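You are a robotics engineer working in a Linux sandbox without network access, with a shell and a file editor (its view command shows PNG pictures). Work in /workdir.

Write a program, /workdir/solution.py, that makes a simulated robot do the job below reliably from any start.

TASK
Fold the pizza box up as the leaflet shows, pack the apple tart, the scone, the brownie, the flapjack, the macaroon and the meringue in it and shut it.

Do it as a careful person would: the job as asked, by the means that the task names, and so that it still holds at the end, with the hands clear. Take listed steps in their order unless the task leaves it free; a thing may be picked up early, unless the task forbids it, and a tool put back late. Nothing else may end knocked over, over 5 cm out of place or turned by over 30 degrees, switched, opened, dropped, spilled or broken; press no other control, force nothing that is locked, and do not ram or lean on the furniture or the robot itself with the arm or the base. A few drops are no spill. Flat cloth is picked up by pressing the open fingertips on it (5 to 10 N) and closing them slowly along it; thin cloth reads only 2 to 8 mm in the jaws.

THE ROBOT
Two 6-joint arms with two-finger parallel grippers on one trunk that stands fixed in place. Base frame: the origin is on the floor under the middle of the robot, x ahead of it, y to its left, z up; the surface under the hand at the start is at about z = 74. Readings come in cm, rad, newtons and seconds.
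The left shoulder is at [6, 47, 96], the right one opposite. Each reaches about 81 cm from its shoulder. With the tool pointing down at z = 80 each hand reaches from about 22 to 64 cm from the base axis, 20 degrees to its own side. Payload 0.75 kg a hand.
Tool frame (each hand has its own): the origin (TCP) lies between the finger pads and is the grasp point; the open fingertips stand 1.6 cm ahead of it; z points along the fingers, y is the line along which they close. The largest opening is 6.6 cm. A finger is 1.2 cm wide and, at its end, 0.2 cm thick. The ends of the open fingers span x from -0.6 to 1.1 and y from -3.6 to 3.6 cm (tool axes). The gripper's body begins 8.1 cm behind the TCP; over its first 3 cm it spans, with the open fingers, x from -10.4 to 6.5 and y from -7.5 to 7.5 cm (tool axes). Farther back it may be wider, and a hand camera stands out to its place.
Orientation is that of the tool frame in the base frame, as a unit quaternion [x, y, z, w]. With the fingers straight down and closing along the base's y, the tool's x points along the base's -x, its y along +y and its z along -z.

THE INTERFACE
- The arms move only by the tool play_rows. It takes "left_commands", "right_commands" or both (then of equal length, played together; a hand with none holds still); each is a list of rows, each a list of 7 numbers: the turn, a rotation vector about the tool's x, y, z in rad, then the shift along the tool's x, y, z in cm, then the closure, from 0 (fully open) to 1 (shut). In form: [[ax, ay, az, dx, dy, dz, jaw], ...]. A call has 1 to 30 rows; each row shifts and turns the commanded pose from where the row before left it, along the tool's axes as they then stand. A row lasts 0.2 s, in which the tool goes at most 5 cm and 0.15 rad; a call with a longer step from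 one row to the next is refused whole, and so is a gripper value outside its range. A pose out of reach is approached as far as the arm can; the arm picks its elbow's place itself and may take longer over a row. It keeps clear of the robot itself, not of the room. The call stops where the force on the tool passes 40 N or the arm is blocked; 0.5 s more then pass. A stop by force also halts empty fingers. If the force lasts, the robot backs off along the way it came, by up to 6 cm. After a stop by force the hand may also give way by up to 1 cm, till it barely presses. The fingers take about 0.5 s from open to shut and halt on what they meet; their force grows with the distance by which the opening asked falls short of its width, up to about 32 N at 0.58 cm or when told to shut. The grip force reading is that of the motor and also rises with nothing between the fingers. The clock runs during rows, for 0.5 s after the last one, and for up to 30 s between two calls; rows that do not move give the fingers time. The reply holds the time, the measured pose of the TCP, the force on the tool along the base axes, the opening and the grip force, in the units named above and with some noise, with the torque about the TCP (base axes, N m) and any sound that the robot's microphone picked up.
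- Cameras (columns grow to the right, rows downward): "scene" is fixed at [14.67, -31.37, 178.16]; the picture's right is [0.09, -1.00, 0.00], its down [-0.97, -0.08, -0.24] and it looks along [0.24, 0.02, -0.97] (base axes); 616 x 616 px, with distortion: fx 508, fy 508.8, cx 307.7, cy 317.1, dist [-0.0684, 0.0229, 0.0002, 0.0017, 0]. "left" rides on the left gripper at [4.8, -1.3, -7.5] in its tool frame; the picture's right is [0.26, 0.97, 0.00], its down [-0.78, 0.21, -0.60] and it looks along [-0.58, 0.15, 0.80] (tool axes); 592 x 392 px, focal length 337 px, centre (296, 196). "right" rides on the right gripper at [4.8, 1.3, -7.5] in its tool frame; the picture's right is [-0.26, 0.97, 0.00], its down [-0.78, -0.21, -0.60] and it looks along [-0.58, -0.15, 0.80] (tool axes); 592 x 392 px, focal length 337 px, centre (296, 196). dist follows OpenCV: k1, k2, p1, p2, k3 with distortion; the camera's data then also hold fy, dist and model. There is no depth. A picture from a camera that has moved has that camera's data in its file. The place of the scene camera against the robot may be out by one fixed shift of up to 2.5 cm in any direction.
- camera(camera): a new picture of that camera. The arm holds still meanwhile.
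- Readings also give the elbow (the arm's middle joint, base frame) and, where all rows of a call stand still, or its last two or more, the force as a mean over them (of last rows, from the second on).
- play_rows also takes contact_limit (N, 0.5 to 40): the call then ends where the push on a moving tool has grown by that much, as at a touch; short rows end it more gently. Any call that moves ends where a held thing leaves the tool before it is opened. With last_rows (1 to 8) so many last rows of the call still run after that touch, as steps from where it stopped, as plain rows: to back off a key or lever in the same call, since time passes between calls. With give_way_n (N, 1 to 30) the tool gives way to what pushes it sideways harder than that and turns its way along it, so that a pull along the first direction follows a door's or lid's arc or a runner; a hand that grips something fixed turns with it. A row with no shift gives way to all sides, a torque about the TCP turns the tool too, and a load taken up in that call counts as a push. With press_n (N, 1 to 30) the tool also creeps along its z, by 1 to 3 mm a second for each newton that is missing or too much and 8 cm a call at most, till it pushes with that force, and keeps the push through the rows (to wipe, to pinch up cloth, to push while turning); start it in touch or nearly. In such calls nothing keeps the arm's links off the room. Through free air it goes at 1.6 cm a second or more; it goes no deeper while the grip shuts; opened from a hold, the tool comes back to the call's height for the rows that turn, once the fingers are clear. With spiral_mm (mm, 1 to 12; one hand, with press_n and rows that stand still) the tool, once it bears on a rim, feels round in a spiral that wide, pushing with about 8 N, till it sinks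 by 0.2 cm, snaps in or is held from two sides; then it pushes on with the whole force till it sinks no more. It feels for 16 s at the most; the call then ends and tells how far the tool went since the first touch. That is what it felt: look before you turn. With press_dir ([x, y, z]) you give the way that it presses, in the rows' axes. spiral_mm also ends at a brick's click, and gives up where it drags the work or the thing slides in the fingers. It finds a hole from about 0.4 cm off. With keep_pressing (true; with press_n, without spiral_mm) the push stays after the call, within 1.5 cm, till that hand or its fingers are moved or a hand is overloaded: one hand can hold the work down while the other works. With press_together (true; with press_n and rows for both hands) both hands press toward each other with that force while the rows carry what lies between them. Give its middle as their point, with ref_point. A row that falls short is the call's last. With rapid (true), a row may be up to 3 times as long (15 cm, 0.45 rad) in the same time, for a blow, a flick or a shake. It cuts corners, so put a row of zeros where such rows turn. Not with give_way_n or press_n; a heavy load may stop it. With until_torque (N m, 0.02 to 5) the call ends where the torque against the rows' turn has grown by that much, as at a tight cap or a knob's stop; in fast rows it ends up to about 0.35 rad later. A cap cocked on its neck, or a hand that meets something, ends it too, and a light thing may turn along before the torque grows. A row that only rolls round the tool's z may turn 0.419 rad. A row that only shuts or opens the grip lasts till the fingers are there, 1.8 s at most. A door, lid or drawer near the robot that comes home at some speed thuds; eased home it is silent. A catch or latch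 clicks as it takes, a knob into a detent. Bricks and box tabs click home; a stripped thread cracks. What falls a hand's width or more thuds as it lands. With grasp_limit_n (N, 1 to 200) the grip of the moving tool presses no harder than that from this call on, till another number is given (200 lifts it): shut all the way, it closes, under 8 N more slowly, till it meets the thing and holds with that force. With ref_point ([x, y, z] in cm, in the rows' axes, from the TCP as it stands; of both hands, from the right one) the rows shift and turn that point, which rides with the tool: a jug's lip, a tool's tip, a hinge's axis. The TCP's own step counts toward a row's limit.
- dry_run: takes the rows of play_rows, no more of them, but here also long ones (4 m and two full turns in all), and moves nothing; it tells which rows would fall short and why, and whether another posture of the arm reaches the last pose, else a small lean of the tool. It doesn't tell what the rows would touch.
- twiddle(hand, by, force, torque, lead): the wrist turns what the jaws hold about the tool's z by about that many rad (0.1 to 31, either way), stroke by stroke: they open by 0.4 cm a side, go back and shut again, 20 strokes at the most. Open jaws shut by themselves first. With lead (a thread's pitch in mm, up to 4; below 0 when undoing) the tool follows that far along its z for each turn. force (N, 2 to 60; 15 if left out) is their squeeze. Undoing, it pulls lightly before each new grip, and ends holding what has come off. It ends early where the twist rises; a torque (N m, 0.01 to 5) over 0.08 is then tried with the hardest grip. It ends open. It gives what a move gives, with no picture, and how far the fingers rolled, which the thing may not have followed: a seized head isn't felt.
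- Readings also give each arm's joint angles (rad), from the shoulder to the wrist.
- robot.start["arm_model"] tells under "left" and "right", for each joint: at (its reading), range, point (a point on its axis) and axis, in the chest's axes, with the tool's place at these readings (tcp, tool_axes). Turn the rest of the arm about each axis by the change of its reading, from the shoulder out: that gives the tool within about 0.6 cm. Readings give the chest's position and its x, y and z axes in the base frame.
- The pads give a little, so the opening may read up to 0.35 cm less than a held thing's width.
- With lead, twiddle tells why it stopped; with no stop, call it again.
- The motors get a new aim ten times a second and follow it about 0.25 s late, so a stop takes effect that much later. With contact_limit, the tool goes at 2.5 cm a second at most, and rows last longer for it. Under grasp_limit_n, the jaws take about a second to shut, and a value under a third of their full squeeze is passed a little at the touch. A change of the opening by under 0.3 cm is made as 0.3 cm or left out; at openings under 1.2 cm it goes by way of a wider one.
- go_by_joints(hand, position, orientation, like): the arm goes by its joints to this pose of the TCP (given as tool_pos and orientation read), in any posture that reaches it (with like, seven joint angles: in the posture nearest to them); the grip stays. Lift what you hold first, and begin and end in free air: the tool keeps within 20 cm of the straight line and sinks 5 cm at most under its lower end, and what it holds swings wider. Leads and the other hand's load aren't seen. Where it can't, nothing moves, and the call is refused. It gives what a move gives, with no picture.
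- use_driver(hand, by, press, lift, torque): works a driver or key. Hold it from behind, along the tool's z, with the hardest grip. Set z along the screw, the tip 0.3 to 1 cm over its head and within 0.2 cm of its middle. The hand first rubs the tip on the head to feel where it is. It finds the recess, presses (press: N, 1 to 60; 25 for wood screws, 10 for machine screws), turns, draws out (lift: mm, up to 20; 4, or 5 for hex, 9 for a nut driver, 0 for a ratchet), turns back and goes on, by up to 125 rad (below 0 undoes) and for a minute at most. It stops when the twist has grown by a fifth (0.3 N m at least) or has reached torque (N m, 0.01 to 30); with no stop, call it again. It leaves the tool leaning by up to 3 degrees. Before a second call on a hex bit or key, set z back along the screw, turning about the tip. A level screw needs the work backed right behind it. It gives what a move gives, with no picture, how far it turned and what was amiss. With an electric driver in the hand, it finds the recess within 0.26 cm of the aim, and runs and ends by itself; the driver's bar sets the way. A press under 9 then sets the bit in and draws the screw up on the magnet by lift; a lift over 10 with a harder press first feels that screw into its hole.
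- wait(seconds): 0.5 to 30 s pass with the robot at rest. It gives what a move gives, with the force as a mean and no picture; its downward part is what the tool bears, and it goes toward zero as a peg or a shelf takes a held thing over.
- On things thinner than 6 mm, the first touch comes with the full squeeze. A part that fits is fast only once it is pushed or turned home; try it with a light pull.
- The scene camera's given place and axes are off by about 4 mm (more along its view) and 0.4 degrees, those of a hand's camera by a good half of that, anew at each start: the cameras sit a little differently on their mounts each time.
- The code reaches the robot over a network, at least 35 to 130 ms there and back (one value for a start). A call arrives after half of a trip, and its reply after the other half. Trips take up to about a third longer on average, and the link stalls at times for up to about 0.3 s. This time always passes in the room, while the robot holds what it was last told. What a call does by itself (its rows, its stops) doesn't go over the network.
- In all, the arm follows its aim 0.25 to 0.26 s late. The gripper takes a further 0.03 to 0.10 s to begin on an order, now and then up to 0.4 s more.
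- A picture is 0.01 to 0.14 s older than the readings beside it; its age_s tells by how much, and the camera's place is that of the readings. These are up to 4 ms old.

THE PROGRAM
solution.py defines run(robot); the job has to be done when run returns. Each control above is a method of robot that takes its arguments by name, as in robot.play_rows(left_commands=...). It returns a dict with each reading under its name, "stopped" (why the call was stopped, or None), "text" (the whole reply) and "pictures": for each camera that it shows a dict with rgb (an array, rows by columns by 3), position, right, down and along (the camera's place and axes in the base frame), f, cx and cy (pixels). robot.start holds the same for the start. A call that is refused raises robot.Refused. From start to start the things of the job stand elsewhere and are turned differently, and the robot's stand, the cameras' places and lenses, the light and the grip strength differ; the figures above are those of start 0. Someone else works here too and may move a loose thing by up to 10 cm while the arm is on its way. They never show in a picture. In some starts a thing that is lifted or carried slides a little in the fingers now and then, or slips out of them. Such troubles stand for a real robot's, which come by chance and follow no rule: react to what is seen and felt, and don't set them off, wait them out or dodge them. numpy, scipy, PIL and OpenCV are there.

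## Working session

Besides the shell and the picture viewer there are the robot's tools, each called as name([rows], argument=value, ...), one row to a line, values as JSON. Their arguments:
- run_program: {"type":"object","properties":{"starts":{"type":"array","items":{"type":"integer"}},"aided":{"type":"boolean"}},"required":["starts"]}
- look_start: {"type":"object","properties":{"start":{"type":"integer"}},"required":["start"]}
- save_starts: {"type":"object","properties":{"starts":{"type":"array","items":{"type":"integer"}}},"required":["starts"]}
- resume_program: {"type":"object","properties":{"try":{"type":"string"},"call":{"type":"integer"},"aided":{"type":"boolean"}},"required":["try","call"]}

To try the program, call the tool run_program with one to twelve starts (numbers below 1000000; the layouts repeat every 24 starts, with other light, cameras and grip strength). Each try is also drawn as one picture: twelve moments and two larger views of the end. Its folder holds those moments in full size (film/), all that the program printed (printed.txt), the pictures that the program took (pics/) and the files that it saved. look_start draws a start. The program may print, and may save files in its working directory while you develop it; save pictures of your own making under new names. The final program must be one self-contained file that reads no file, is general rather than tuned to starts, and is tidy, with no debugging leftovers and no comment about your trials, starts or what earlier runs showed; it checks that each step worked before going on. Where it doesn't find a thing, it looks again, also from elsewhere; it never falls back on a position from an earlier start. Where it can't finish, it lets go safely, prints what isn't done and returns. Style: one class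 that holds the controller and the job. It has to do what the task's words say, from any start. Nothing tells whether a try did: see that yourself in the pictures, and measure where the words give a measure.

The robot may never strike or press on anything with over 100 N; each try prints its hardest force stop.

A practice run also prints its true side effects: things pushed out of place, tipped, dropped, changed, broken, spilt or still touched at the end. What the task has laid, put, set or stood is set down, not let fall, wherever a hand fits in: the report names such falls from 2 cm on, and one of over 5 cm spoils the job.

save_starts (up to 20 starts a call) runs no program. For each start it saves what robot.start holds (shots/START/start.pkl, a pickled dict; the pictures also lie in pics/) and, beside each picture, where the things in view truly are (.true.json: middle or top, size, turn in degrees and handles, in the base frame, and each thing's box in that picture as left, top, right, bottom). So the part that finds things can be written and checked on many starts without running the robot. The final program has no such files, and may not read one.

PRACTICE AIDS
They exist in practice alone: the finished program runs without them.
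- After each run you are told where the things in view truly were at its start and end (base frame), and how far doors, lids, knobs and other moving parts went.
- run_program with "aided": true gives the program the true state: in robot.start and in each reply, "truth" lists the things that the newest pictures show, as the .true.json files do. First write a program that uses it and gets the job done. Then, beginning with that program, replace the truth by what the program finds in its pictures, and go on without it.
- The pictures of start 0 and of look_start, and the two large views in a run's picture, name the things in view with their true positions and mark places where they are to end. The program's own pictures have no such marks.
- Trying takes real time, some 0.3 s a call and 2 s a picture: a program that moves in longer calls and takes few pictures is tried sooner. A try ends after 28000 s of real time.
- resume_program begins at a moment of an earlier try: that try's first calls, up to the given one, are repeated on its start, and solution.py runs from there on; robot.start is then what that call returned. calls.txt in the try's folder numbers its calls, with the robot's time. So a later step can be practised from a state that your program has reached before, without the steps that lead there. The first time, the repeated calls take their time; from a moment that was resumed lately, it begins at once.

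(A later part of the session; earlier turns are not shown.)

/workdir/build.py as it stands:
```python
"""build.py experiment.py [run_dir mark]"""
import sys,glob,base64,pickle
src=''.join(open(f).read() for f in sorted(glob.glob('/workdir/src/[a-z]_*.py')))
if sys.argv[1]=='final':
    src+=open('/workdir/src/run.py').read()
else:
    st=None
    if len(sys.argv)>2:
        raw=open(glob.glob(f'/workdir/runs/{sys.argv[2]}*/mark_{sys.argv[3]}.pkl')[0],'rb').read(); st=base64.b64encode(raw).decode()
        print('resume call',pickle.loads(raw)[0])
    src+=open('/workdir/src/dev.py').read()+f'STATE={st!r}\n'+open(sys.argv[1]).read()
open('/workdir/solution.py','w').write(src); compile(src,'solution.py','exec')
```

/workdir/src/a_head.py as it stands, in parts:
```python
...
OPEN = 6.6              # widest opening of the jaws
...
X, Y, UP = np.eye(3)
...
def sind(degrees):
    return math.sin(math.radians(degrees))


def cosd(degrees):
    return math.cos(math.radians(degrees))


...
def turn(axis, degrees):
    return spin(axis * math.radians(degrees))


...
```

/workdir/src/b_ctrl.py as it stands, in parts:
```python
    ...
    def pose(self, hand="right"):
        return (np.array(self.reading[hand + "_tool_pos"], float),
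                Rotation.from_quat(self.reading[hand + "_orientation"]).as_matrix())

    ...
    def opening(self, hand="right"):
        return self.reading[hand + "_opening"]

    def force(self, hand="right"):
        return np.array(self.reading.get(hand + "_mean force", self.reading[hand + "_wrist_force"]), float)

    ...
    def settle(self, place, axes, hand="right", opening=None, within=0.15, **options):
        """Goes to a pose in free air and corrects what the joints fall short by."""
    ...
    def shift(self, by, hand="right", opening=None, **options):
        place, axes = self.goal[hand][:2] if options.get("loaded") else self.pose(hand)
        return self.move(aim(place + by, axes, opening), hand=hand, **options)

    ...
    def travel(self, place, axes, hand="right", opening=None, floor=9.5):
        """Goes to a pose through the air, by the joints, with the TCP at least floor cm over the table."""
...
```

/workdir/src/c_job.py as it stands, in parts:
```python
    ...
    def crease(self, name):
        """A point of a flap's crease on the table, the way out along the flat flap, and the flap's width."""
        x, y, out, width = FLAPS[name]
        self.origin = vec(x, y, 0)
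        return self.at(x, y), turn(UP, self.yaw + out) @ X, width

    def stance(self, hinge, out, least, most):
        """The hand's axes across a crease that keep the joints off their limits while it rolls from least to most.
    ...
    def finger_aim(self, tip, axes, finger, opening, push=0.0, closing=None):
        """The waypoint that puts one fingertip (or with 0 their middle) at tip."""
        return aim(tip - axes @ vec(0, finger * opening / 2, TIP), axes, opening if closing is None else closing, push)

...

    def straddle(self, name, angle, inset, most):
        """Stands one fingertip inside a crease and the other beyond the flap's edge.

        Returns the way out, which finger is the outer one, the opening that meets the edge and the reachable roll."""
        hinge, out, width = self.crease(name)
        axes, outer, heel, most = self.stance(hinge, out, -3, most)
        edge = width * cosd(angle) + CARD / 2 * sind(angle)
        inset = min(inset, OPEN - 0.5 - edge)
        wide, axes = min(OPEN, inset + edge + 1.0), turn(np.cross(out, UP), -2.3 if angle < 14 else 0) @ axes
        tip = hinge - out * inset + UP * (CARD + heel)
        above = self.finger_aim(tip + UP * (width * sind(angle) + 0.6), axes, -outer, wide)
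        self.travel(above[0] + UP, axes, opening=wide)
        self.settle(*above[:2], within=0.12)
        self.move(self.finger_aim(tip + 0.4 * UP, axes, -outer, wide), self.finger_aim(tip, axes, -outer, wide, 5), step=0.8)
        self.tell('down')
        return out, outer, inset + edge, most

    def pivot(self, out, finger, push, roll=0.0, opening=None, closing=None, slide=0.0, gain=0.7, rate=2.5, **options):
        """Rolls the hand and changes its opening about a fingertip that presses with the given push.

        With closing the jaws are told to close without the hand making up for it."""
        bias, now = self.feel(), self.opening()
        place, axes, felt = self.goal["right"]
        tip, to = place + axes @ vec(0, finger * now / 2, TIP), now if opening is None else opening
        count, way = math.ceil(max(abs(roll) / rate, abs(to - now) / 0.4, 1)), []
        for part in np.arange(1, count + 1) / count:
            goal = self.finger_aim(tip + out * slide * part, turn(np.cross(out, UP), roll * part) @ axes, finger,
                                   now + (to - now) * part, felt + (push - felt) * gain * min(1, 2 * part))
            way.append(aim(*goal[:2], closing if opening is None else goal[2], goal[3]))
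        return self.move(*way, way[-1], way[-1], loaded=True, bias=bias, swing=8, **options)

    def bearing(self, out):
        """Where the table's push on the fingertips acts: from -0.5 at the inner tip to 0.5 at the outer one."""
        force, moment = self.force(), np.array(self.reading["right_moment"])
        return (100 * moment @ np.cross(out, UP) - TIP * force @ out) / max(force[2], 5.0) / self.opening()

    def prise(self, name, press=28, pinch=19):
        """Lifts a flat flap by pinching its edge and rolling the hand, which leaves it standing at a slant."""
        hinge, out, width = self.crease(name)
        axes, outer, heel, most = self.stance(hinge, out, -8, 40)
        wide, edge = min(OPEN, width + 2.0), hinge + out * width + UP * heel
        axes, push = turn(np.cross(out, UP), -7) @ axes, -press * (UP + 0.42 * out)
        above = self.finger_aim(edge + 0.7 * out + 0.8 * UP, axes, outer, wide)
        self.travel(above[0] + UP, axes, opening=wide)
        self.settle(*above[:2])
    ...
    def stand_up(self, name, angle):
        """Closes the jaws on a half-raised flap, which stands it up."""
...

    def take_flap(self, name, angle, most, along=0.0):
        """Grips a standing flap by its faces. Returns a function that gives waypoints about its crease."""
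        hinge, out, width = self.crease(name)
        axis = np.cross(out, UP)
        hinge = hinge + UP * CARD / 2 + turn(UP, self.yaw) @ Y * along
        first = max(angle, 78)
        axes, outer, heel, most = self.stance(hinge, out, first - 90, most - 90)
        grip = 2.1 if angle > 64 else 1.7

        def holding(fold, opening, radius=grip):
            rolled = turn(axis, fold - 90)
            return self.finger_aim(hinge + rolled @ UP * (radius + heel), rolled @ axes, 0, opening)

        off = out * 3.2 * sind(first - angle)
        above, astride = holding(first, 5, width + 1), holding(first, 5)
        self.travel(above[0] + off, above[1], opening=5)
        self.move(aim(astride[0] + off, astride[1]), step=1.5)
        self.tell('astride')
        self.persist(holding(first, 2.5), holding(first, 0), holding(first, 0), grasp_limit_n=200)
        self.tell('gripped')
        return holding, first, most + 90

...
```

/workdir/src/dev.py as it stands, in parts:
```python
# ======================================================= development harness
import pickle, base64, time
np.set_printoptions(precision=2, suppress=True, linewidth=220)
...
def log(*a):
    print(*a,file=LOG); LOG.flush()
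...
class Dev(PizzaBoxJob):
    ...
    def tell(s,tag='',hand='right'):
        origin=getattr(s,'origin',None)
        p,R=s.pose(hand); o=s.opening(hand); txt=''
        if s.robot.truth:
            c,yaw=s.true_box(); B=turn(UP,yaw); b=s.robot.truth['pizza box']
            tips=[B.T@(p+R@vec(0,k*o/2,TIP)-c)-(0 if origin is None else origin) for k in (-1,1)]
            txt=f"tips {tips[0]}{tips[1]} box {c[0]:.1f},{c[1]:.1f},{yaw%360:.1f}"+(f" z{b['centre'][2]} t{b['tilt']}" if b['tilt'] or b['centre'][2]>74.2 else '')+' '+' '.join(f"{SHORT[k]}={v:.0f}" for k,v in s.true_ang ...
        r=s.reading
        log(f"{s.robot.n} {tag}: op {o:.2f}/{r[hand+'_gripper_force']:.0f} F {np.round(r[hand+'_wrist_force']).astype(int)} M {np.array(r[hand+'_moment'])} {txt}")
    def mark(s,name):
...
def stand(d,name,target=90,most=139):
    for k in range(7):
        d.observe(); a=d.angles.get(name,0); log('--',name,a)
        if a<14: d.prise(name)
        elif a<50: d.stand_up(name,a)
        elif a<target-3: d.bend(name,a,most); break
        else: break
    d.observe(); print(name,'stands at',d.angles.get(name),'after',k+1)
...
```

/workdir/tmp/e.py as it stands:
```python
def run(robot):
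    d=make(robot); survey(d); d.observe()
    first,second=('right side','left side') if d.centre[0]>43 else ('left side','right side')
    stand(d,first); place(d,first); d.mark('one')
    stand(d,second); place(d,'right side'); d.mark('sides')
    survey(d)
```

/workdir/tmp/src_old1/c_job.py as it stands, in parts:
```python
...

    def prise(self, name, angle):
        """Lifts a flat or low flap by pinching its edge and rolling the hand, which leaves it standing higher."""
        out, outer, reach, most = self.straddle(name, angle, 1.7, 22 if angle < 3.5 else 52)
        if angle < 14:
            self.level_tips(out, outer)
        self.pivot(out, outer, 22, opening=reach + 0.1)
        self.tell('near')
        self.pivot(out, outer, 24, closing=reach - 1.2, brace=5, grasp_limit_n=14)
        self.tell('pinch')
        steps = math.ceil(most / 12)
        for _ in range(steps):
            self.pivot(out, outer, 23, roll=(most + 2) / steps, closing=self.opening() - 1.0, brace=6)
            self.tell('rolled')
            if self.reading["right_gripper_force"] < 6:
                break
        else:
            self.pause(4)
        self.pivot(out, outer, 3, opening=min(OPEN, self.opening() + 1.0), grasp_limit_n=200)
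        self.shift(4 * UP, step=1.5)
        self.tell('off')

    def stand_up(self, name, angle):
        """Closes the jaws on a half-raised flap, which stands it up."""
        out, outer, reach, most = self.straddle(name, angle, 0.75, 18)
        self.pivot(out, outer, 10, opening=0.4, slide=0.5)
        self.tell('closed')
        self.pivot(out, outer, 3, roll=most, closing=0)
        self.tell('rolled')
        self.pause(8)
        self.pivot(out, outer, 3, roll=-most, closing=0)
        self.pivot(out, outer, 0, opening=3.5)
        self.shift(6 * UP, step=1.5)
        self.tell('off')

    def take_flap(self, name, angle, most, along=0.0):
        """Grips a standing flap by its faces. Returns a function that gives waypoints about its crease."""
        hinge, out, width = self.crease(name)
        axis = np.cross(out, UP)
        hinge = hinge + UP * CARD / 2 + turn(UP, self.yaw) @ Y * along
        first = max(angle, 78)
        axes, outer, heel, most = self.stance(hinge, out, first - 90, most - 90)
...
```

```bash
cd /workdir; cut -c1-190 runs/030_start9/log.txt | sed 's/  */ /g'
```

```text
-- right side 0.0
6 touch: op 6.61/0 F [0 1 5] M [-0.02 0.21 -0.01] tips [-0.86 0.01 0.87][5.7 0.01 0.06] box 51.5,-33.4,176.1 
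7 slid: op 6.61/0 F [-6 -1 5] M [ 0.04 0.19 -0.01] tips [-1.31 -0.16 0.85][ 5.25 -0.07 0.05] box 51.5,-33.4,176.1 
14 level -2.8 b -0.18: op 6.61/0 F [-13 0 26] M [ 0.08 -0.1 0.01] tips [-1.45 -0.09 0.32][ 5.15 -0.06 -0.01] box 51.5,-33.4,176.1 
16 pinch b 0.08: op 6.38/18 F [-11 1 30] M [ 0. 0.32 -0.03] tips [-1.45 -0.11 0.28][ 4.93 -0.09 -0.04] box 51.5,-33.4,176.2 
17 rolled -0.5: op 6.38/19 F [-13 -1 23] M [ 0.04 -0.72 -0.01] tips [-1.45 -0.13 0.29][ 4.93 -0.1 0.09] box 51.5,-33.4,176.2 
18 rolled 1.0: op 6.36/18 F [-10 2 22] M [ 0.07 -0.78 -0.05] tips [-1.42 -0.16 0.31][ 4.94 -0.13 0.31] box 51.6,-33.4,176.2 Rs=4
19 rolled 3.0: op 6.36/18 F [-11 1 24] M [ 0.03 -0.85 0.07] tips [-1.46 -0.16 0.29][ 4.9 -0.12 0.49] box 51.6,-33.4,176.2 Rs=6
20 rolled 5.0: op 6.33/17 F [-12 1 27] M [-0.05 -0.95 0.04] tips [-1.44 -0.17 0.29][ 4.87 -0.12 0.69] box 51.6,-33.4,176.2 Rs=9
21 rolled 8.0: op 6.30/17 F [-12 1 27] M [-0.06 -0.97 0.06] tips [-1.45 -0.2 0.29][ 4.81 -0.15 0.99] box 51.6,-33.4,176.2 Rs=12
22 rolled 11.0: op 6.27/18 F [-13 0 28] M [-0.1 -0.95 0.01] tips [-1.45 -0.23 0.29][ 4.73 -0.16 1.35] box 51.6,-33.4,176.2 Rs=16
23 rolled 15.0: op 6.22/17 F [-11 2 28] M [-0.07 -0.89 0.08] tips [-1.45 -0.3 0.31][ 4.6 -0.22 1.78] box 51.6,-33.4,176.4 Rs=22
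24 rolled 20.0: op 5.99/15 F [-11 1 27] M [-0.05 -0.69 0.07] tips [-1.26 -0.35 0.3 ][ 4.41 -0.31 2.24] box 51.6,-33.4,176.5 Rs=28
25 rolled 26.0: op 5.52/11 F [-13 1 25] M [ 0.01 -0.53 0. ] tips [-0.86 -0.31 0.3 ][ 4.14 -0.29 2.65] box 51.6,-33.4,176.5 Rs=33
26 rolled 33.0: op 4.59/0 F [-4 2 18] M [ 0.03 -0.3 0.09] tips [-0.34 -0.3 0.3 ][ 3.54 -0.25 2.75] box 51.8,-33.4,176.4 Rs=11
28 off: op 5.57/0 F [ 3 1 -2] M [ 0.04 -0.07 -0.02] tips [-0.77 0.62 3.4 ][3.94 0.59 6.38] box 52.0,-33.4,176.2 Rs=11
-- right side 11.4
33 touch: op 6.58/1 F [-3 -2 6] M [-0.04 0.25 0.04] tips [-0.87 0.15 0.81][5.67 0.16 0.05] box 52.0,-33.4,176.2 Rs=11
34 slid: op 6.61/1 F [-3 0 3] M [ 0. 0.21 -0.07] tips [-1.66 0.39 0.8 ][4.91 0.37 0.06] box 52.2,-33.5,176.1 Rs=11
41 level -2.8 b -0.02: op 6.61/0 F [-12 1 25] M [ 0.07 0.14 -0.02] tips [-1.71 0.45 0.32][ 4.89 0.42 -0.01] box 52.3,-33.5,176.0 Rs=11
43 pinch b -0.55: op 6.36/19 F [-13 0 28] M [ 0.06 -0.74 -0.01] tips [-1.62 0.43 0.29][ 4.73 0.39 -0.01] box 52.3,-33.5,176.1 Rs=12
44 rolled -0.5: op 6.33/18 F [-11 -1 27] M [ 0.01 -0.79 0. ] tips [-1.61 0.45 0.29][4.71 0.41 0.1 ] box 52.3,-33.5,176.1 Rs=14
45 rolled 1.0: op 6.33/18 F [-11 0 26] M [ 0.03 -0.75 0.04] tips [-1.63 0.4 0.29][4.7 0.37 0.29] box 52.3,-33.5,176.1 Rs=16
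46 rolled 3.0: op 6.30/17 F [-11 1 27] M [ 0. -0.75 -0.02] tips [-1.61 0.38 0.31][4.69 0.34 0.51] box 52.3,-33.5,176.2 Rs=18
47 rolled 5.0: op 6.27/19 F [-10 0 26] M [ 0.04 -0.69 0.05] tips [-1.61 0.35 0.28][4.65 0.33 0.69] box 52.3,-33.5,176.2 Rs=21
48 rolled 8.0: op 6.22/17 F [-10 0 27] M [-0.02 -0.75 0.06] tips [-1.61 0.34 0.29][4.57 0.32 1.01] box 52.3,-33.5,176.4 Rs=25
49 rolled 11.0: op 5.88/14 F [-14 -1 30] M [-0.16 -0.76 0.02] tips [-1.32 0.37 0.29][4.47 0.32 1.32] box 52.4,-33.5,176.4 Rs=29
50 rolled 15.0: op 5.54/14 F [-11 2 28] M [-0.11 -0.52 -0.02] tips [-1.01 0.4 0.28][4.36 0.34 1.64] box 52.4,-33.5,176.4 Rs=33
51 rolled 20.0: op 5.15/12 F [-12 0 26] M [ 0.01 -0.6 -0.04] tips [-0.63 0.36 0.27][4.23 0.31 1.97] box 52.4,-33.5,176.4 Rs=38
52 rolled 26.0: op 4.73/11 F [-13 1 28] M [-0.01 -0.47 -0.04] tips [-0.14 0.33 0.28][4.11 0.29 2.34] box 52.5,-33.5,176.4 Rs=43
53 rolled 33.0: op 4.48/19 F [-10 0 25] M [ 0.06 -0.34 -0.03] tips [0.09 0.32 0.32][3.85 0.32 2.75] box 52.6,-33.5,176.4 Rs=50
54 rolled 40.0: op 4.48/19 F [-6 1 19] M [-0.03 -0.36 0.05] tips [0.03 0.31 0.34][3.46 0.32 3.23] box 52.6,-33.5,176.4 Rs=57
56 off: op 5.49/0 F [ 4 1 -3] M [ 0.06 -0.1 -0.05] tips [-0.41 0.87 3.09][3.81 0.79 6.61] box 52.6,-33.5,176.4 Rs=25
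-- right side 25.4
59 down: op 6.50/0 F [-4 -2 15] M [-0.05 -0.3 -0.06] tips [-0.78 0.14 0.34][5.72 0.13 0.38] box 52.7,-33.5,176.4 Rs=25
61 half: op 3.36/26 F [-14 -3 29] M [-0.13 -0.41 -0.12] tips [0.68 0.15 0.72][4.04 0.09 0.8 ] box 53.7,-33.3,177.0 Rs=34
 [62] STOP row 9: the force on the tool passed its limit at 45 N (the readings ar
62 closed: op 3.39/0 F [-1 -1 1] M [ 0. 0.08 -0.01] tips [1.16 0.18 1.08][4.54 0.11 1.2 ] box 54.3,-33.2,177.0 Rs=27
63 rolled: op 2.04/32 F [-1 0 16] M [-0.05 -0.7 0.03] tips [1.52 0.01 2.19][ 3.45 -0.01 2.83] box 54.7,-33.2,176.7 Rs=52
67 off: op 3.50/0 F [ 0 0 -2] M [ 0.06 -0.07 -0.03] tips [2.67 0.31 7.78][6.17 0.29 7.88] box 55.3,-33.3,175.8 Rs=25
-- right side 24.6
70 down: op 6.52/0 F [-2 -1 17] M [-0.04 -0.37 -0.08] tips [-0.77 0.15 0.32][5.75 0.08 0.32] box 55.3,-33.3,175.8 Rs=25
72 half: op 3.22/24 F [-16 -3 26] M [-0.13 -0.49 -0.17] tips [0.81 0.13 0.81][4.03 0.09 0.85] box 56.4,-33.2,175.5 Rs=34
73 closed: op 2.94/32 F [-17 -4 28] M [-0.04 -0.59 -0.21] tips [1.31 0.18 1.02][4.25 0.15 1.09] box 57.1,-33.2,175.5 Rs=29
74 rolled: op 2.83/32 F [-4 -1 19] M [-0.04 -0.6 -0.11] tips [1.08 0.03 1.44][3.76 0.04 2.35] box 57.1,-33.2,175.5 Rs=47
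78 off: op 3.53/0 F [ 0 0 -2] M [ 0.05 -0.1 -0.05] tips [1.79 0.13 6.96][5.31 0.14 7.1 ] box 57.0,-33.1,176.0 Rs=21
-- right side 21.3
82 down: op 6.58/0 F [-1 -1 9] M [ 0.01 -0.23 -0.01] tips [-0.73 0.18 0.32][5.85 0.16 0.32] box 57.0,-33.1,175.9 Rs=21
84 half: op 3.30/27 F [-16 -3 27] M [-0.01 -0.54 -0.16] tips [0.87 0.24 0.78][4.16 0.19 0.82] box 58.0,-33.0,176.0 Rs=31
85 closed: op 2.86/32 F [-16 -4 28] M [-0.09 -0.57 -0.1 ] tips [1.49 0.21 1.04][4.35 0.16 1.12] box 58.8,-32.8,176.5 Rs=28
86 rolled: op 2.83/32 F [-4 -2 18] M [-0.06 -0.6 -0.02] tips [1.14 0.1 1.45][3.81 0.09 2.37] box 58.8,-32.8,176.5 Rs=46
90 off: op 3.53/0 F [-1 -1 -2] M [ 0.08 -0.06 0. ] tips [1.7 0.06 7.24][5.23 0.02 7.36] box 58.9,-32.7,176.8 Rs=20
-- right side 20.4
95 down: op 6.55/0 F [-3 -2 12] M [-0.02 -0.22 -0.05] tips [-0.92 0.03 0.31][ 5.63 -0.03 0.31] box 58.9,-32.7,176.8 Rs=20
97 half: op 3.28/26 F [-17 -4 26] M [-0.08 -0.45 -0.16] tips [ 0.9 -0. 0.79][ 4.18 -0.07 0.83] box 60.2,-32.4,176.8 Rs=30
98 closed: op 3.19/32 F [-15 -3 24] M [ 0.01 -0.52 -0.1 ] tips [1.29 0.08 0.83][4.48 0.04 0.91] box 60.7,-32.3,176.8 Rs=24
99 rolled: op 2.80/32 F [-8 -2 21] M [-0.17 -0.53 -0.06] tips [ 1.26 -0.07 1.48][ 3.9 -0.08 2.4 ] box 60.7,-32.3,177.0 Rs=45
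103 off: op 3.47/0 F [ 0 -1 -2] M [ 0.03 -0.07 -0.01] tips [ 2.12 -0.02 6.76][ 5.58 -0.03 6.92] box 60.9,-32.2,177.2 Rs=20
-- right side 19.8
108 down: op 6.52/0 F [ 1 0 12] M [-0.04 -0.3 -0.05] tips [-0.99 0.08 0.32][5.53 0.02 0.28] box 60.9,-32.2,177.3 Rs=20
110 half: op 3.11/19 F [-15 -4 24] M [-0.06 -0.44 -0.04] tips [0.99 0.09 0.89][4.09 0.03 0.87] box 62.6,-31.8,177.8 Rs=31
111 closed: op 2.55/31 F [-14 -2 24] M [ 0.02 -0.49 -0.18] tips [1.26 0.06 1.24][3.81 0. 1.26] box 63.0,-31.7,178.0 Rs=37
112 rolled: op 2.07/32 F [-2 -1 17] M [-0.11 -0.57 -0.11] tips [ 0.93 -0.06 1.99][ 2.91 -0.09 2.6 ] box 63.0,-31.7,178.0 Rs=60
116 off: op 3.50/0 F [ 0 0 -3] M [ 0.04 -0.06 -0.01] tips [ 1.97 -0.13 7.6 ][ 5.47 -0.17 7.58] box 63.6,-31.7,178.0 Rs=34
118 astride: op 4.98/0 F [-3 -1 1] M [ 0.02 0.07 -0.07] tips [0.31 4.06 2.08][5.19 4.08 1.08] box 63.6,-31.7,178.0 Rs=34
119 gripped: op 0.20/32 F [-8 -3 17] M [ 0.01 -0.24 -0.04] tips [0.65 4.06 2.9 ][0.84 4.06 2.85] box 64.4,-31.3,179.4 Rs=75
120 carried: op 0.28/32 F [ 6 4 10] M [ 0.02 -0.33 0.17] tips [0.79 4.29 2.67][1.06 4.27 2.6 ] box 44.7,-41.7,184.2 Rs=70
121 off: op 3.98/0 F [-1 0 -3] M [ 0.01 -0.09 0.02] tips [0.7 4.62 6.98][4.58 4.34 6.15] box 44.9,-41.7,184.4 Rs=38
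-- left side 0.0
126 touch: op 6.58/0 F [0 1 4] M [ 0.1 -0.19 0.06] tips [-5.79 0.06 -0.02][0.75 0.04 0.77] box 44.9,-41.7,184.3 Rs=38
127 slid: op 6.61/1 F [8 1 6] M [ 0.07 -0.45 0.03] tips [-5.04 0.06 -0.03][1.53 0.03 0.68] box 44.9,-41.7,184.3 Rs=38
135 level -1.5 b -0.50: op 6.47/0 F [15 2 30] M [-0.16 0.7 -0.23] tips [-4.86 -0.05 -0.08][ 1.6 -0.06 0.09] box 44.9,-41.7,184.3 Rs=38
137 pinch b -0.23: op 6.38/16 F [ 8 -1 26] M [-0.1 0.24 -0.09] tips [-4.81 -0.11 -0.06][ 1.57 -0.08 0.11] box 44.9,-41.7,184.2 Rs=38
138 rolled -0.5: op 6.36/19 F [17 3 29] M [-0.15 0.97 -0.29] tips [-4.8 -0.07 0.03][ 1.56 -0.05 0.08] box 44.9,-41.7,184.2 Rs=38
139 rolled 1.0: op 6.33/19 F [12 1 27] M [-0.16 0.99 -0.32] tips [-4.78 -0.08 0.2 ][ 1.55 -0.07 0.11] box 44.9,-41.7,184.2 Rs=38 Ls=3
140 rolled 3.0: op 6.33/18 F [11 1 29] M [-0.21 1.09 -0.39] tips [-4.77 -0.06 0.46][ 1.55 -0.04 0.11] box 44.9,-41.7,184.2 Rs=38 Ls=6
141 rolled 5.0: op 6.30/18 F [11 1 30] M [-0.22 1.15 -0.35] tips [-4.73 -0.05 0.69][ 1.54 -0.03 0.13] box 44.9,-41.7,184.2 Rs=38 Ls=9
142 rolled 8.0: op 6.30/16 F [10 1 30] M [-0.22 1.22 -0.36] tips [-4.7 -0.03 0.99][ 1.54 -0.02 0.14] box 44.8,-41.7,184.2 Rs=38 Ls=12
143 rolled 11.0: op 6.08/15 F [12 1 30] M [-0.21 1.1 -0.28] tips [-4.59 -0.05 1.33][1.38 0.03 0.16] box 44.8,-41.7,184.2 Rs=38 Ls=15
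144 rolled 15.0: op 5.82/14 F [14 1 26] M [-0.17 0.8 -0.21] tips [-4.42 -0.02 1.71][1.2 0.07 0.19] box 44.8,-41.7,184.2 Rs=38 Ls=20
145 rolled 20.0: op 5.49/13 F [14 2 25] M [-0.19 0.66 -0.16] tips [-4.23 0.01 2.13][0.92 0.11 0.23] box 44.8,-41.7,184.2 Rs=38 Ls=25
146 rolled 26.0: op 4.68/0 F [ 4 1 26] M [-0.23 0.43 -0.04] tips [-3.58 0.09 2.27][0.63 0.16 0.23] box 44.6,-41.8,184.5 Rs=38 Ls=7
148 off: op 5.66/0 F [ 2 0 -3] M [ 0.02 -0.04 0.06] tips [-3.49 -0.05 4.8 ][ 1.67 -0.11 2.48] box 44.3,-41.8,184.8 Rs=38 Ls=7
-- left side 6.8
153 touch: op 6.55/0 F [ 1 -1 9] M [-0.04 -0.31 0.03] tips [ 0.98 -0.03 1.01][-5.53 -0.01 0.24] box 44.3,-41.8,184.8 Rs=38 Ls=7
154 slid: op 6.61/0 F [10 1 4] M [-0.01 -0.11 0.09] tips [ 1.5 -0.05 1.03][-5.06 0.02 0.26] box 44.2,-41.8,184.9 Rs=38 Ls=7
162 level -1.3 b 0.23: op 6.61/0 F [12 2 28] M [ 0.03 -0.64 0.09] tips [1.43 0.18 0.34][-5.18 0.17 0.19] box 43.9,-41.9,185.2 Rs=38 Ls=7
164 pinch b -0.16: op 6.10/13 F [14 0 26] M [0.1 0.06 0.03] tips [1.05 0.07 0.35][-5.05 0.17 0.2 ] box 43.8,-41.9,185.1 Rs=38 Ls=7
165 rolled -0.5: op 6.05/17 F [15 0 29] M [-0.11 0.78 0.26] tips [1.01 0.12 0.36][-5.04 0.24 0.33] box 43.8,-41.9,185.2 Rs=38 Ls=8
166 rolled 1.0: op 6.05/17 F [12 1 29] M [-0.11 0.95 0.28] tips [0.96 0.1 0.37][-5.08 0.23 0.49] box 43.7,-41.9,185.1 Rs=38 Ls=10
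167 rolled 3.0: op 6.02/17 F [11 0 30] M [-0.06 0.93 0.21] tips [0.91 0.16 0.38][-5.1 0.3 0.71] box 43.7,-41.9,185.1 Rs=38 Ls=13
168 rolled 5.0: op 5.99/19 F [11 1 29] M [-0.11 0.94 0.2 ] tips [0.96 0.18 0.41][-5. 0.33 0.95] box 43.7,-41.8,185.1 Rs=38 Ls=15
169 rolled 8.0: op 5.99/18 F [11 1 28] M [-0.05 0.89 0.16] tips [0.97 0.23 0.42][-4.96 0.39 1.25] box 43.7,-41.8,185.1 Rs=38 Ls=19
170 rolled 11.0: op 5.94/17 F [10 0 29] M [-0.09 0.93 0.25] tips [0.96 0.29 0.42][-4.87 0.45 1.55] box 43.7,-41.8,185.1 Rs=38 Ls=22
171 rolled 15.0: op 5.74/14 F [12 1 28] M [-0.07 0.84 0.17] tips [0.82 0.34 0.45][-4.72 0.55 1.93] box 43.7,-41.8,185.1 Rs=38 Ls=27
172 rolled 20.0: op 5.38/12 F [14 2 24] M [0.07 0.59 0.07] tips [0.55 0.44 0.5 ][-4.5 0.67 2.34] box 43.7,-41.8,185.1 Rs=38 Ls=32
173 rolled 26.0: op 4.84/10 F [ 8 0 24] M [0.04 0.58 0.03] tips [-0.06 0.62 0.51][-4.41 0.84 2.62] box 43.3,-41.9,185.2 Rs=38 Ls=35
174 rolled 33.0: op 4.56/17 F [ 3 -2 24] M [0. 0.55 0.08] tips [-0.13 0.76 0.51][-3.94 0.96 3. ] box 43.2,-41.9,185.2 Rs=38 Ls=42
175 rolled 40.0: op 4.56/18 F [ 4 0 18] M [-0.08 0.38 -0.07] tips [0.1 0.87 0.47][-3.41 1.06 3.37] box 43.2,-41.9,185.2 Rs=38 Ls=49
177 off: op 5.57/0 F [ 4 0 -2] M [ 0.08 -0.06 0.05] tips [0.94 0.75 3.11][-3.44 0.91 6.54] box 43.0,-42.0,185.5 Rs=38 Ls=20
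-- left side 20.4
182 down: op 6.58/1 F [ 2 0 12] M [0. 0.55 0.02] tips [1.19 0.09 0.26][-5.39 0.07 0.26] box 43.0,-42.0,185.5 Rs=38 Ls=20
184 half: op 2.91/12 F [10 1 14] M [0. 0.48 0. ] tips [-1.08 0.02 1.05][-3.99 0.06 1.15] box 41.7,-42.4,186.2 Rs=38 Ls=36
185 closed: op 2.18/26 F [ 6 2 14] M [0.06 0.56 0. ] tips [-1.37 0.04 1.58][-3.55 0.07 1.69] box 41.7,-42.4,186.2 Rs=38 Ls=44
186 rolled: op 1.93/25 F [-5 -1 15] M [0.01 0.69 0.1 ] tips [-0.87 0.29 2.3 ][-2.66 0.34 3.01] box 42.7,-42.4,187.6 Rs=38 Ls=65
190 off: op 3.56/0 F [-1 0 -1] M [-0.02 -0.08 0.03] tips [-2.63 0.26 8.26][-6.18 0.46 8.5 ] box 41.4,-42.8,188.8 Ls=36
-- left side 35.6
195 down: op 6.19/1 F [-2 -1 14] M [0. 0.56 0.03] tips [ 1.4 -0.1 0.26][-4.79 -0.09 0.18] box 41.4,-42.8,188.8 Rs=38 Ls=36
197 half: op 2.49/2 F [8 2 8] M [ 0.03 0.29 -0.02] tips [ 0.39 -0.1 0.3 ][-2.1 -0.08 0.3 ] box 41.1,-42.9,189.0 Rs=37 Ls=61
 [198] STOP row 7: the held thing left the tool; the commanded pose is now the mea
198 closed: op 0.45/4 F [-1 0 4] M [ 0.08 0.14 -0.01] tips [ 0.06 -0.07 0.34][-0.39 -0.06 0.34] box 41.4,-43.0,189.9 Rs=37 Ls=82
199 rolled: op 0.50/5 F [ 0 -1 6] M [-0.21 0.39 -0.03] tips [0.09 0.18 0.47][-0.39 0.19 0.63] box 41.4,-43.0,190.0 Rs=37 Ls=98
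203 off: op 3.50/0 F [ 0 -1 -2] M [-0.04 -0.09 0.02] tips [-0.07 -0.01 6.16][-3.57 0.06 6.16] box 41.1,-43.1,189.7 Rs=37 Ls=54
-- left side 53.5
205 astride: op 4.98/0 F [1 0 1] M [-0.02 0.11 0.04] tips [ 0.64 -0.07 2.59][-4.23 -0.07 1.56] box 41.1,-43.1,189.7 Rs=37 Ls=54
206 gripped: op 0.20/32 F [ 3 0 -1] M [-0.02 0.12 0. ] tips [-0.48 -0.07 2.03][-0.68 -0.07 1.99] box 41.0,-43.3,190.7 Rs=37 Ls=76
207 bent 139.0: op 0.20/32 F [ 1 -1 7] M [-0.06 0.3 0.19] tips [1.74 0.96 1.16][1.61 0.97 1.31] box 41.3,-42.7,193.4 Rs=37 Ls=137 Lfe=-2
208 held: op 0.20/32 F [2 0 6] M [-0.17 0.1 0.04] tips [1.8 1.03 1.11][1.67 1.04 1.26] box 41.3,-42.6,193.5 Rs=37 Ls=138 Lfe=-6 Lbe=-6
210 off: op 2.97/0 F [-1 0 -3] M [ 0.03 -0.11 -0.05] tips [0.95 0.38 6.49][-2. 0.44 6.19] box 41.0,-42.7,190.7 Rs=37 Ls=82
212 astride: op 4.98/0 F [-2 1 2] M [0.05 0.01 0.07] tips [5.01 3.99 1.63][0.14 3.99 2.67] box 41.0,-42.7,190.7 Rs=37 Ls=82
213 gripped: op 1.18/32 F [-7 0 16] M [-0.03 -0.48 -0.1 ] tips [3.49 4.1 2.06][2.33 4.08 2.3 ] box 43.6,-42.4,189.7 Rs=40 Ls=82
214 carried: op 0.25/32 F [-5 -9 27] M [ 0.25 -0.2 0.47] tips [1.1 4.13 3.37][0.87 4.15 3.43] box 44.2,-42.7,187.2 Rs=73 Ls=82
215 off: op 4.03/0 F [ 0 0 -3] M [-0.05 -0.07 -0.06] tips [4.44 3.06 6.86][0.53 3.5 7.72] box 44.8,-42.4,186.2 Rs=39 Ls=82
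```

```bash
cd /workdir; python3 - <<'EOF'
s=open('src/c_job.py').read()
a=s.index('    def straddle('); b=s.index('    def pivot(')
s=s[:a]+s[b:]
a=s.index('    def prise('); b=s.index('    def take_flap(')
new='''    def prise(self, name, angle):
        """Raises a flat or low flap: one fingertip pins the card behind the crease, the other lifts the flap's edge."""
        hinge, out, width = self.crease(name)
        axes, outer, heel, most = self.stance(hinge, out, -8, 48)
        reach = width * cosd(angle)
        wide, axes = min(OPEN, reach + 1.9), turn(np.cross(out, UP), -7) @ axes

        def grasp(fold):
            press, pinch = np.interp(fold, (16, 40, 70), (28, 21, 16)), np.interp(fold, (8, 16, 26, 40), (19, 14, 9, 6))
            return -press * (UP + 0.42 * out), float(pinch)

        above = self.finger_aim(hinge + out * (reach + 0.7) + UP * (heel + 0.8), axes, outer, wide)
        self.travel(above[0] + UP * (1 + width * sind(angle)), axes, opening=wide)
        self.settle(*above[:2])
        self.shift(-0.7 * UP, step=0.5)
        for _ in range(4):
            if self.force()[2] > 2.5:
                break
            self.pivot(out, outer, -5 * UP, gain=1)
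        self.tell('touch')
        self.pivot(out, outer, -3 * UP - 2.5 * out, slide=-1.0, gain=1)
        self.tell('slid')
        push, pinch = grasp(angle)
        self.pivot(out, outer, push, gain=0.85, roll=1.5)
        for _ in range(14):
            if self.bearing(out) < 0.25:
                break
            self.pivot(out, outer, push, roll=0.7)
        self.tell(f'level {math.degrees(math.asin(outer*self.pose()[1][2,1])):.1f} b {self.bearing(out):.2f}')
        self.pivot(out, -outer, push, closing=reach - 0.3, grasp_limit_n=7)
        self.pivot(out, -outer, push, closing=self.opening() - 0.8, grasp_limit_n=pinch)
        self.tell(f'pinch b {self.bearing(out):.2f}')
        rolled = -2
        while rolled < most - 1 and self.reading["right_gripper_force"] > 2.5:
            roll = min(np.interp(rolled + angle, (0, 8, 25), (1.5, 3, 6)), most - rolled)
            rolled += roll
            push, pinch = grasp(angle + 1.25 * rolled)
            self.pivot(out, -outer, push, roll=roll, closing=self.opening() - 0.8, grasp_limit_n=pinch)
            self.tell(f'rolled {rolled:.0f}')
        self.pivot(out, -outer, -self.force() / 2, closing=min(OPEN, self.opening() + 1.0))
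        self.shift(4 * UP, step=1.0, grasp_limit_n=200)
        self.tell('off')

'''
open('src/c_job.py','w').write(s[:a]+new+s[b:])
d=open('src/dev.py').read()
d=d.replace("""        if a<14: d.prise(name)
        elif a<50: d.stand_up(name,a)
""","""        if a<44: d.prise(name,a)
""")
d=d.replace("""        log(f"{s.robot.n} {tag}: op {o:.2f}/{r[hand+'_gripper_force']:.0f} F {np.round(r[hand+'_wrist_force']).astype(int)} M {np.array(r[hand+'_moment'])} {txt}")""",
"""        log(re.sub(' +',' ',f"{s.robot.n} {tag}: op {o:.2f}/{r[hand+'_gripper_force']:.0f} F{np.round(s.force(hand)).astype(int)} M{np.round(r[hand+'_moment'],1)} {txt}").replace('[ ','['))""")
d=d.replace("import pickle, base64, time","import pickle, base64, time, re")
d=d.replace("""tips {tips[0]}{tips[1]} box""","""{np.round(tips[0],1)}{np.round(tips[1],1)} box""")
open('src/dev.py','w').write(d)
EOF
python3 build.py tmp/e.py
```

```text
(no output)
```

run_program(starts=[9], aided=true)

```text
start 9: the program ran to its end; ended at 410 s after 280 calls; force stops 0; side effects: none; picture: runs/031_start9/film.png
truly, at the start (base frame, cm): pizza box middle [51.5, -33.4, 74.1], turned 176.0 degrees; apple tart middle [40.4, 6.2, 74.9], turned -104.0 degrees; pizza box inside top [51.5, -33.5, 74.3], turned 176.0 degrees; scone middle [38.5, -1.5, 75.2], turned -29.0 degrees; brownie middle [49.2, 6.7, 75.0], turned -88.0 degrees; flapjack middle [49.5, 0.7, 74.9], turned -17.0 degrees; macaroon middle [58.0, 3.3, 75.2], turned -73.0 degrees; meringue middle [53.5, -8.6, 75.2], turned -98.0 degrees; folded green t-shirt middle [45.6, 86.1, 77.0], turned -89.0 degrees; folded blue t-shirt middle [46.1, 86.6, 75.0], turned -91.0 degrees; pizza box right front ear middle [40.2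, -19.8, 74.1], turned to -0.0 degrees (shut 90.0, open 0.0); pizza box right side middle [39.4, -32.6, 74.1], turned to 0.0 degrees (shut 90.0, open 0.0); pizza box wall top middle [52.6, -17.9, 74.1], turned to -0.0 degrees (shut 90.0, open 0.0); pizza box inner wall middle [52.7, -15.1, 74.1], turned to 0.0 degrees (shut 90.0, open 0.0); pizza box front wall middle [52.4, -20.7, 74.1], turned to -0.0 degrees (shut 90.0, open 0.0); pizza box right back ear middle [38.6, -45.2, 74.1], turned to 0.0 degrees (shut 90.0, open 0.0)
truly, at the end (base frame, cm): pizza box middle [36.6, -43.0, 74.2], turned -169.0 degrees; apple tart middle [40.4, 6.2, 74.9], turned -104.0 degrees; pizza box inside top [36.6, -43.1, 74.3], turned -169.0 degrees; scone middle [38.5, -1.5, 75.2], turned -29.0 degrees; brownie middle [49.2, 6.7, 75.0], turned -88.0 degrees; flapjack middle [49.5, 0.7, 74.9], turned -17.0 degrees; macaroon middle [58.0, 3.3, 75.2], turned -73.0 degrees; meringue middle [53.5, -8.6, 75.2], turned -98.0 degrees; folded green t-shirt middle [45.6, 86.1, 77.0], turned -89.0 degrees; folded blue t-shirt middle [46.1, 86.6, 75.0], turned -91.0 degrees; pizza box right lid wing middle [30.6, -69.8, 74.2], turned to 0.5 degrees (shut 90.0, open 0.0); pizza box right back ear middle [27.6, -57.6, 75.6], turned to -0.2 degrees (shut 90.0, open 0.0); pizza box lid middle [41.4, -67.3, 74.1], turned to -0.0 degrees (shut 90.0, open 0.0); pizza box lid flap middle [43.7, -78.8, 74.2], turned to 0.0 degrees (shut 90.0, open 0.0); pizza box back wall middle [39.1, -55.4, 74.1], turned to -0.0 degrees (shut 90.0, open 0.0); pizza box right side middle [25.1, -45.3, 75.6], turned to 36.0 degrees (shut 90.0, open 0.0)
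truly, parts that move: pizza box right front ear turns from 90 (shut) to 0 (open) degrees: -0 at the start, -0.6 to -0 on the way, -0.5 at the end; pizza box right side turns from 90 (shut) to 0 (open) degrees: 0 at the start, 0 to 79.6 on the way, 36 at the end; pizza box wall top turns from 90 (shut) to 0 (open) degrees: -0 at the start, -0 to 0.5 on the way, 0.4 at the end; pizza box inner wall turns from 90 (shut) to 0 (open) degrees: 0 at the start, 0 to 0.6 on the way, 0.4 at the end; pizza box front wall turns from 90 (shut) to 0 (open) degrees: -0 at the start, -0.1 to 0.6 on the way, 0 at the end; pizza box right back ear turns from 90 (shut) to 0 (open) degrees: 0 at the start, -0.2 to 0 on the way, -0.2 at the end; pizza box right lid wing turns from 90 (shut) to 0 (open) degrees: 0 at the start, 0 to 0.5 on the way, 0.5 at the end; pizza box lid flap turns from 90 (shut) to 0 (open) degrees: 0 at the start, 0 to 0 on the way, 0 at the end
right side stands at 44.9 after 7
== mark one at call 127, t=187.1
left side stands at 39.0 after 7
== mark sides at call 278, t=406.3
```

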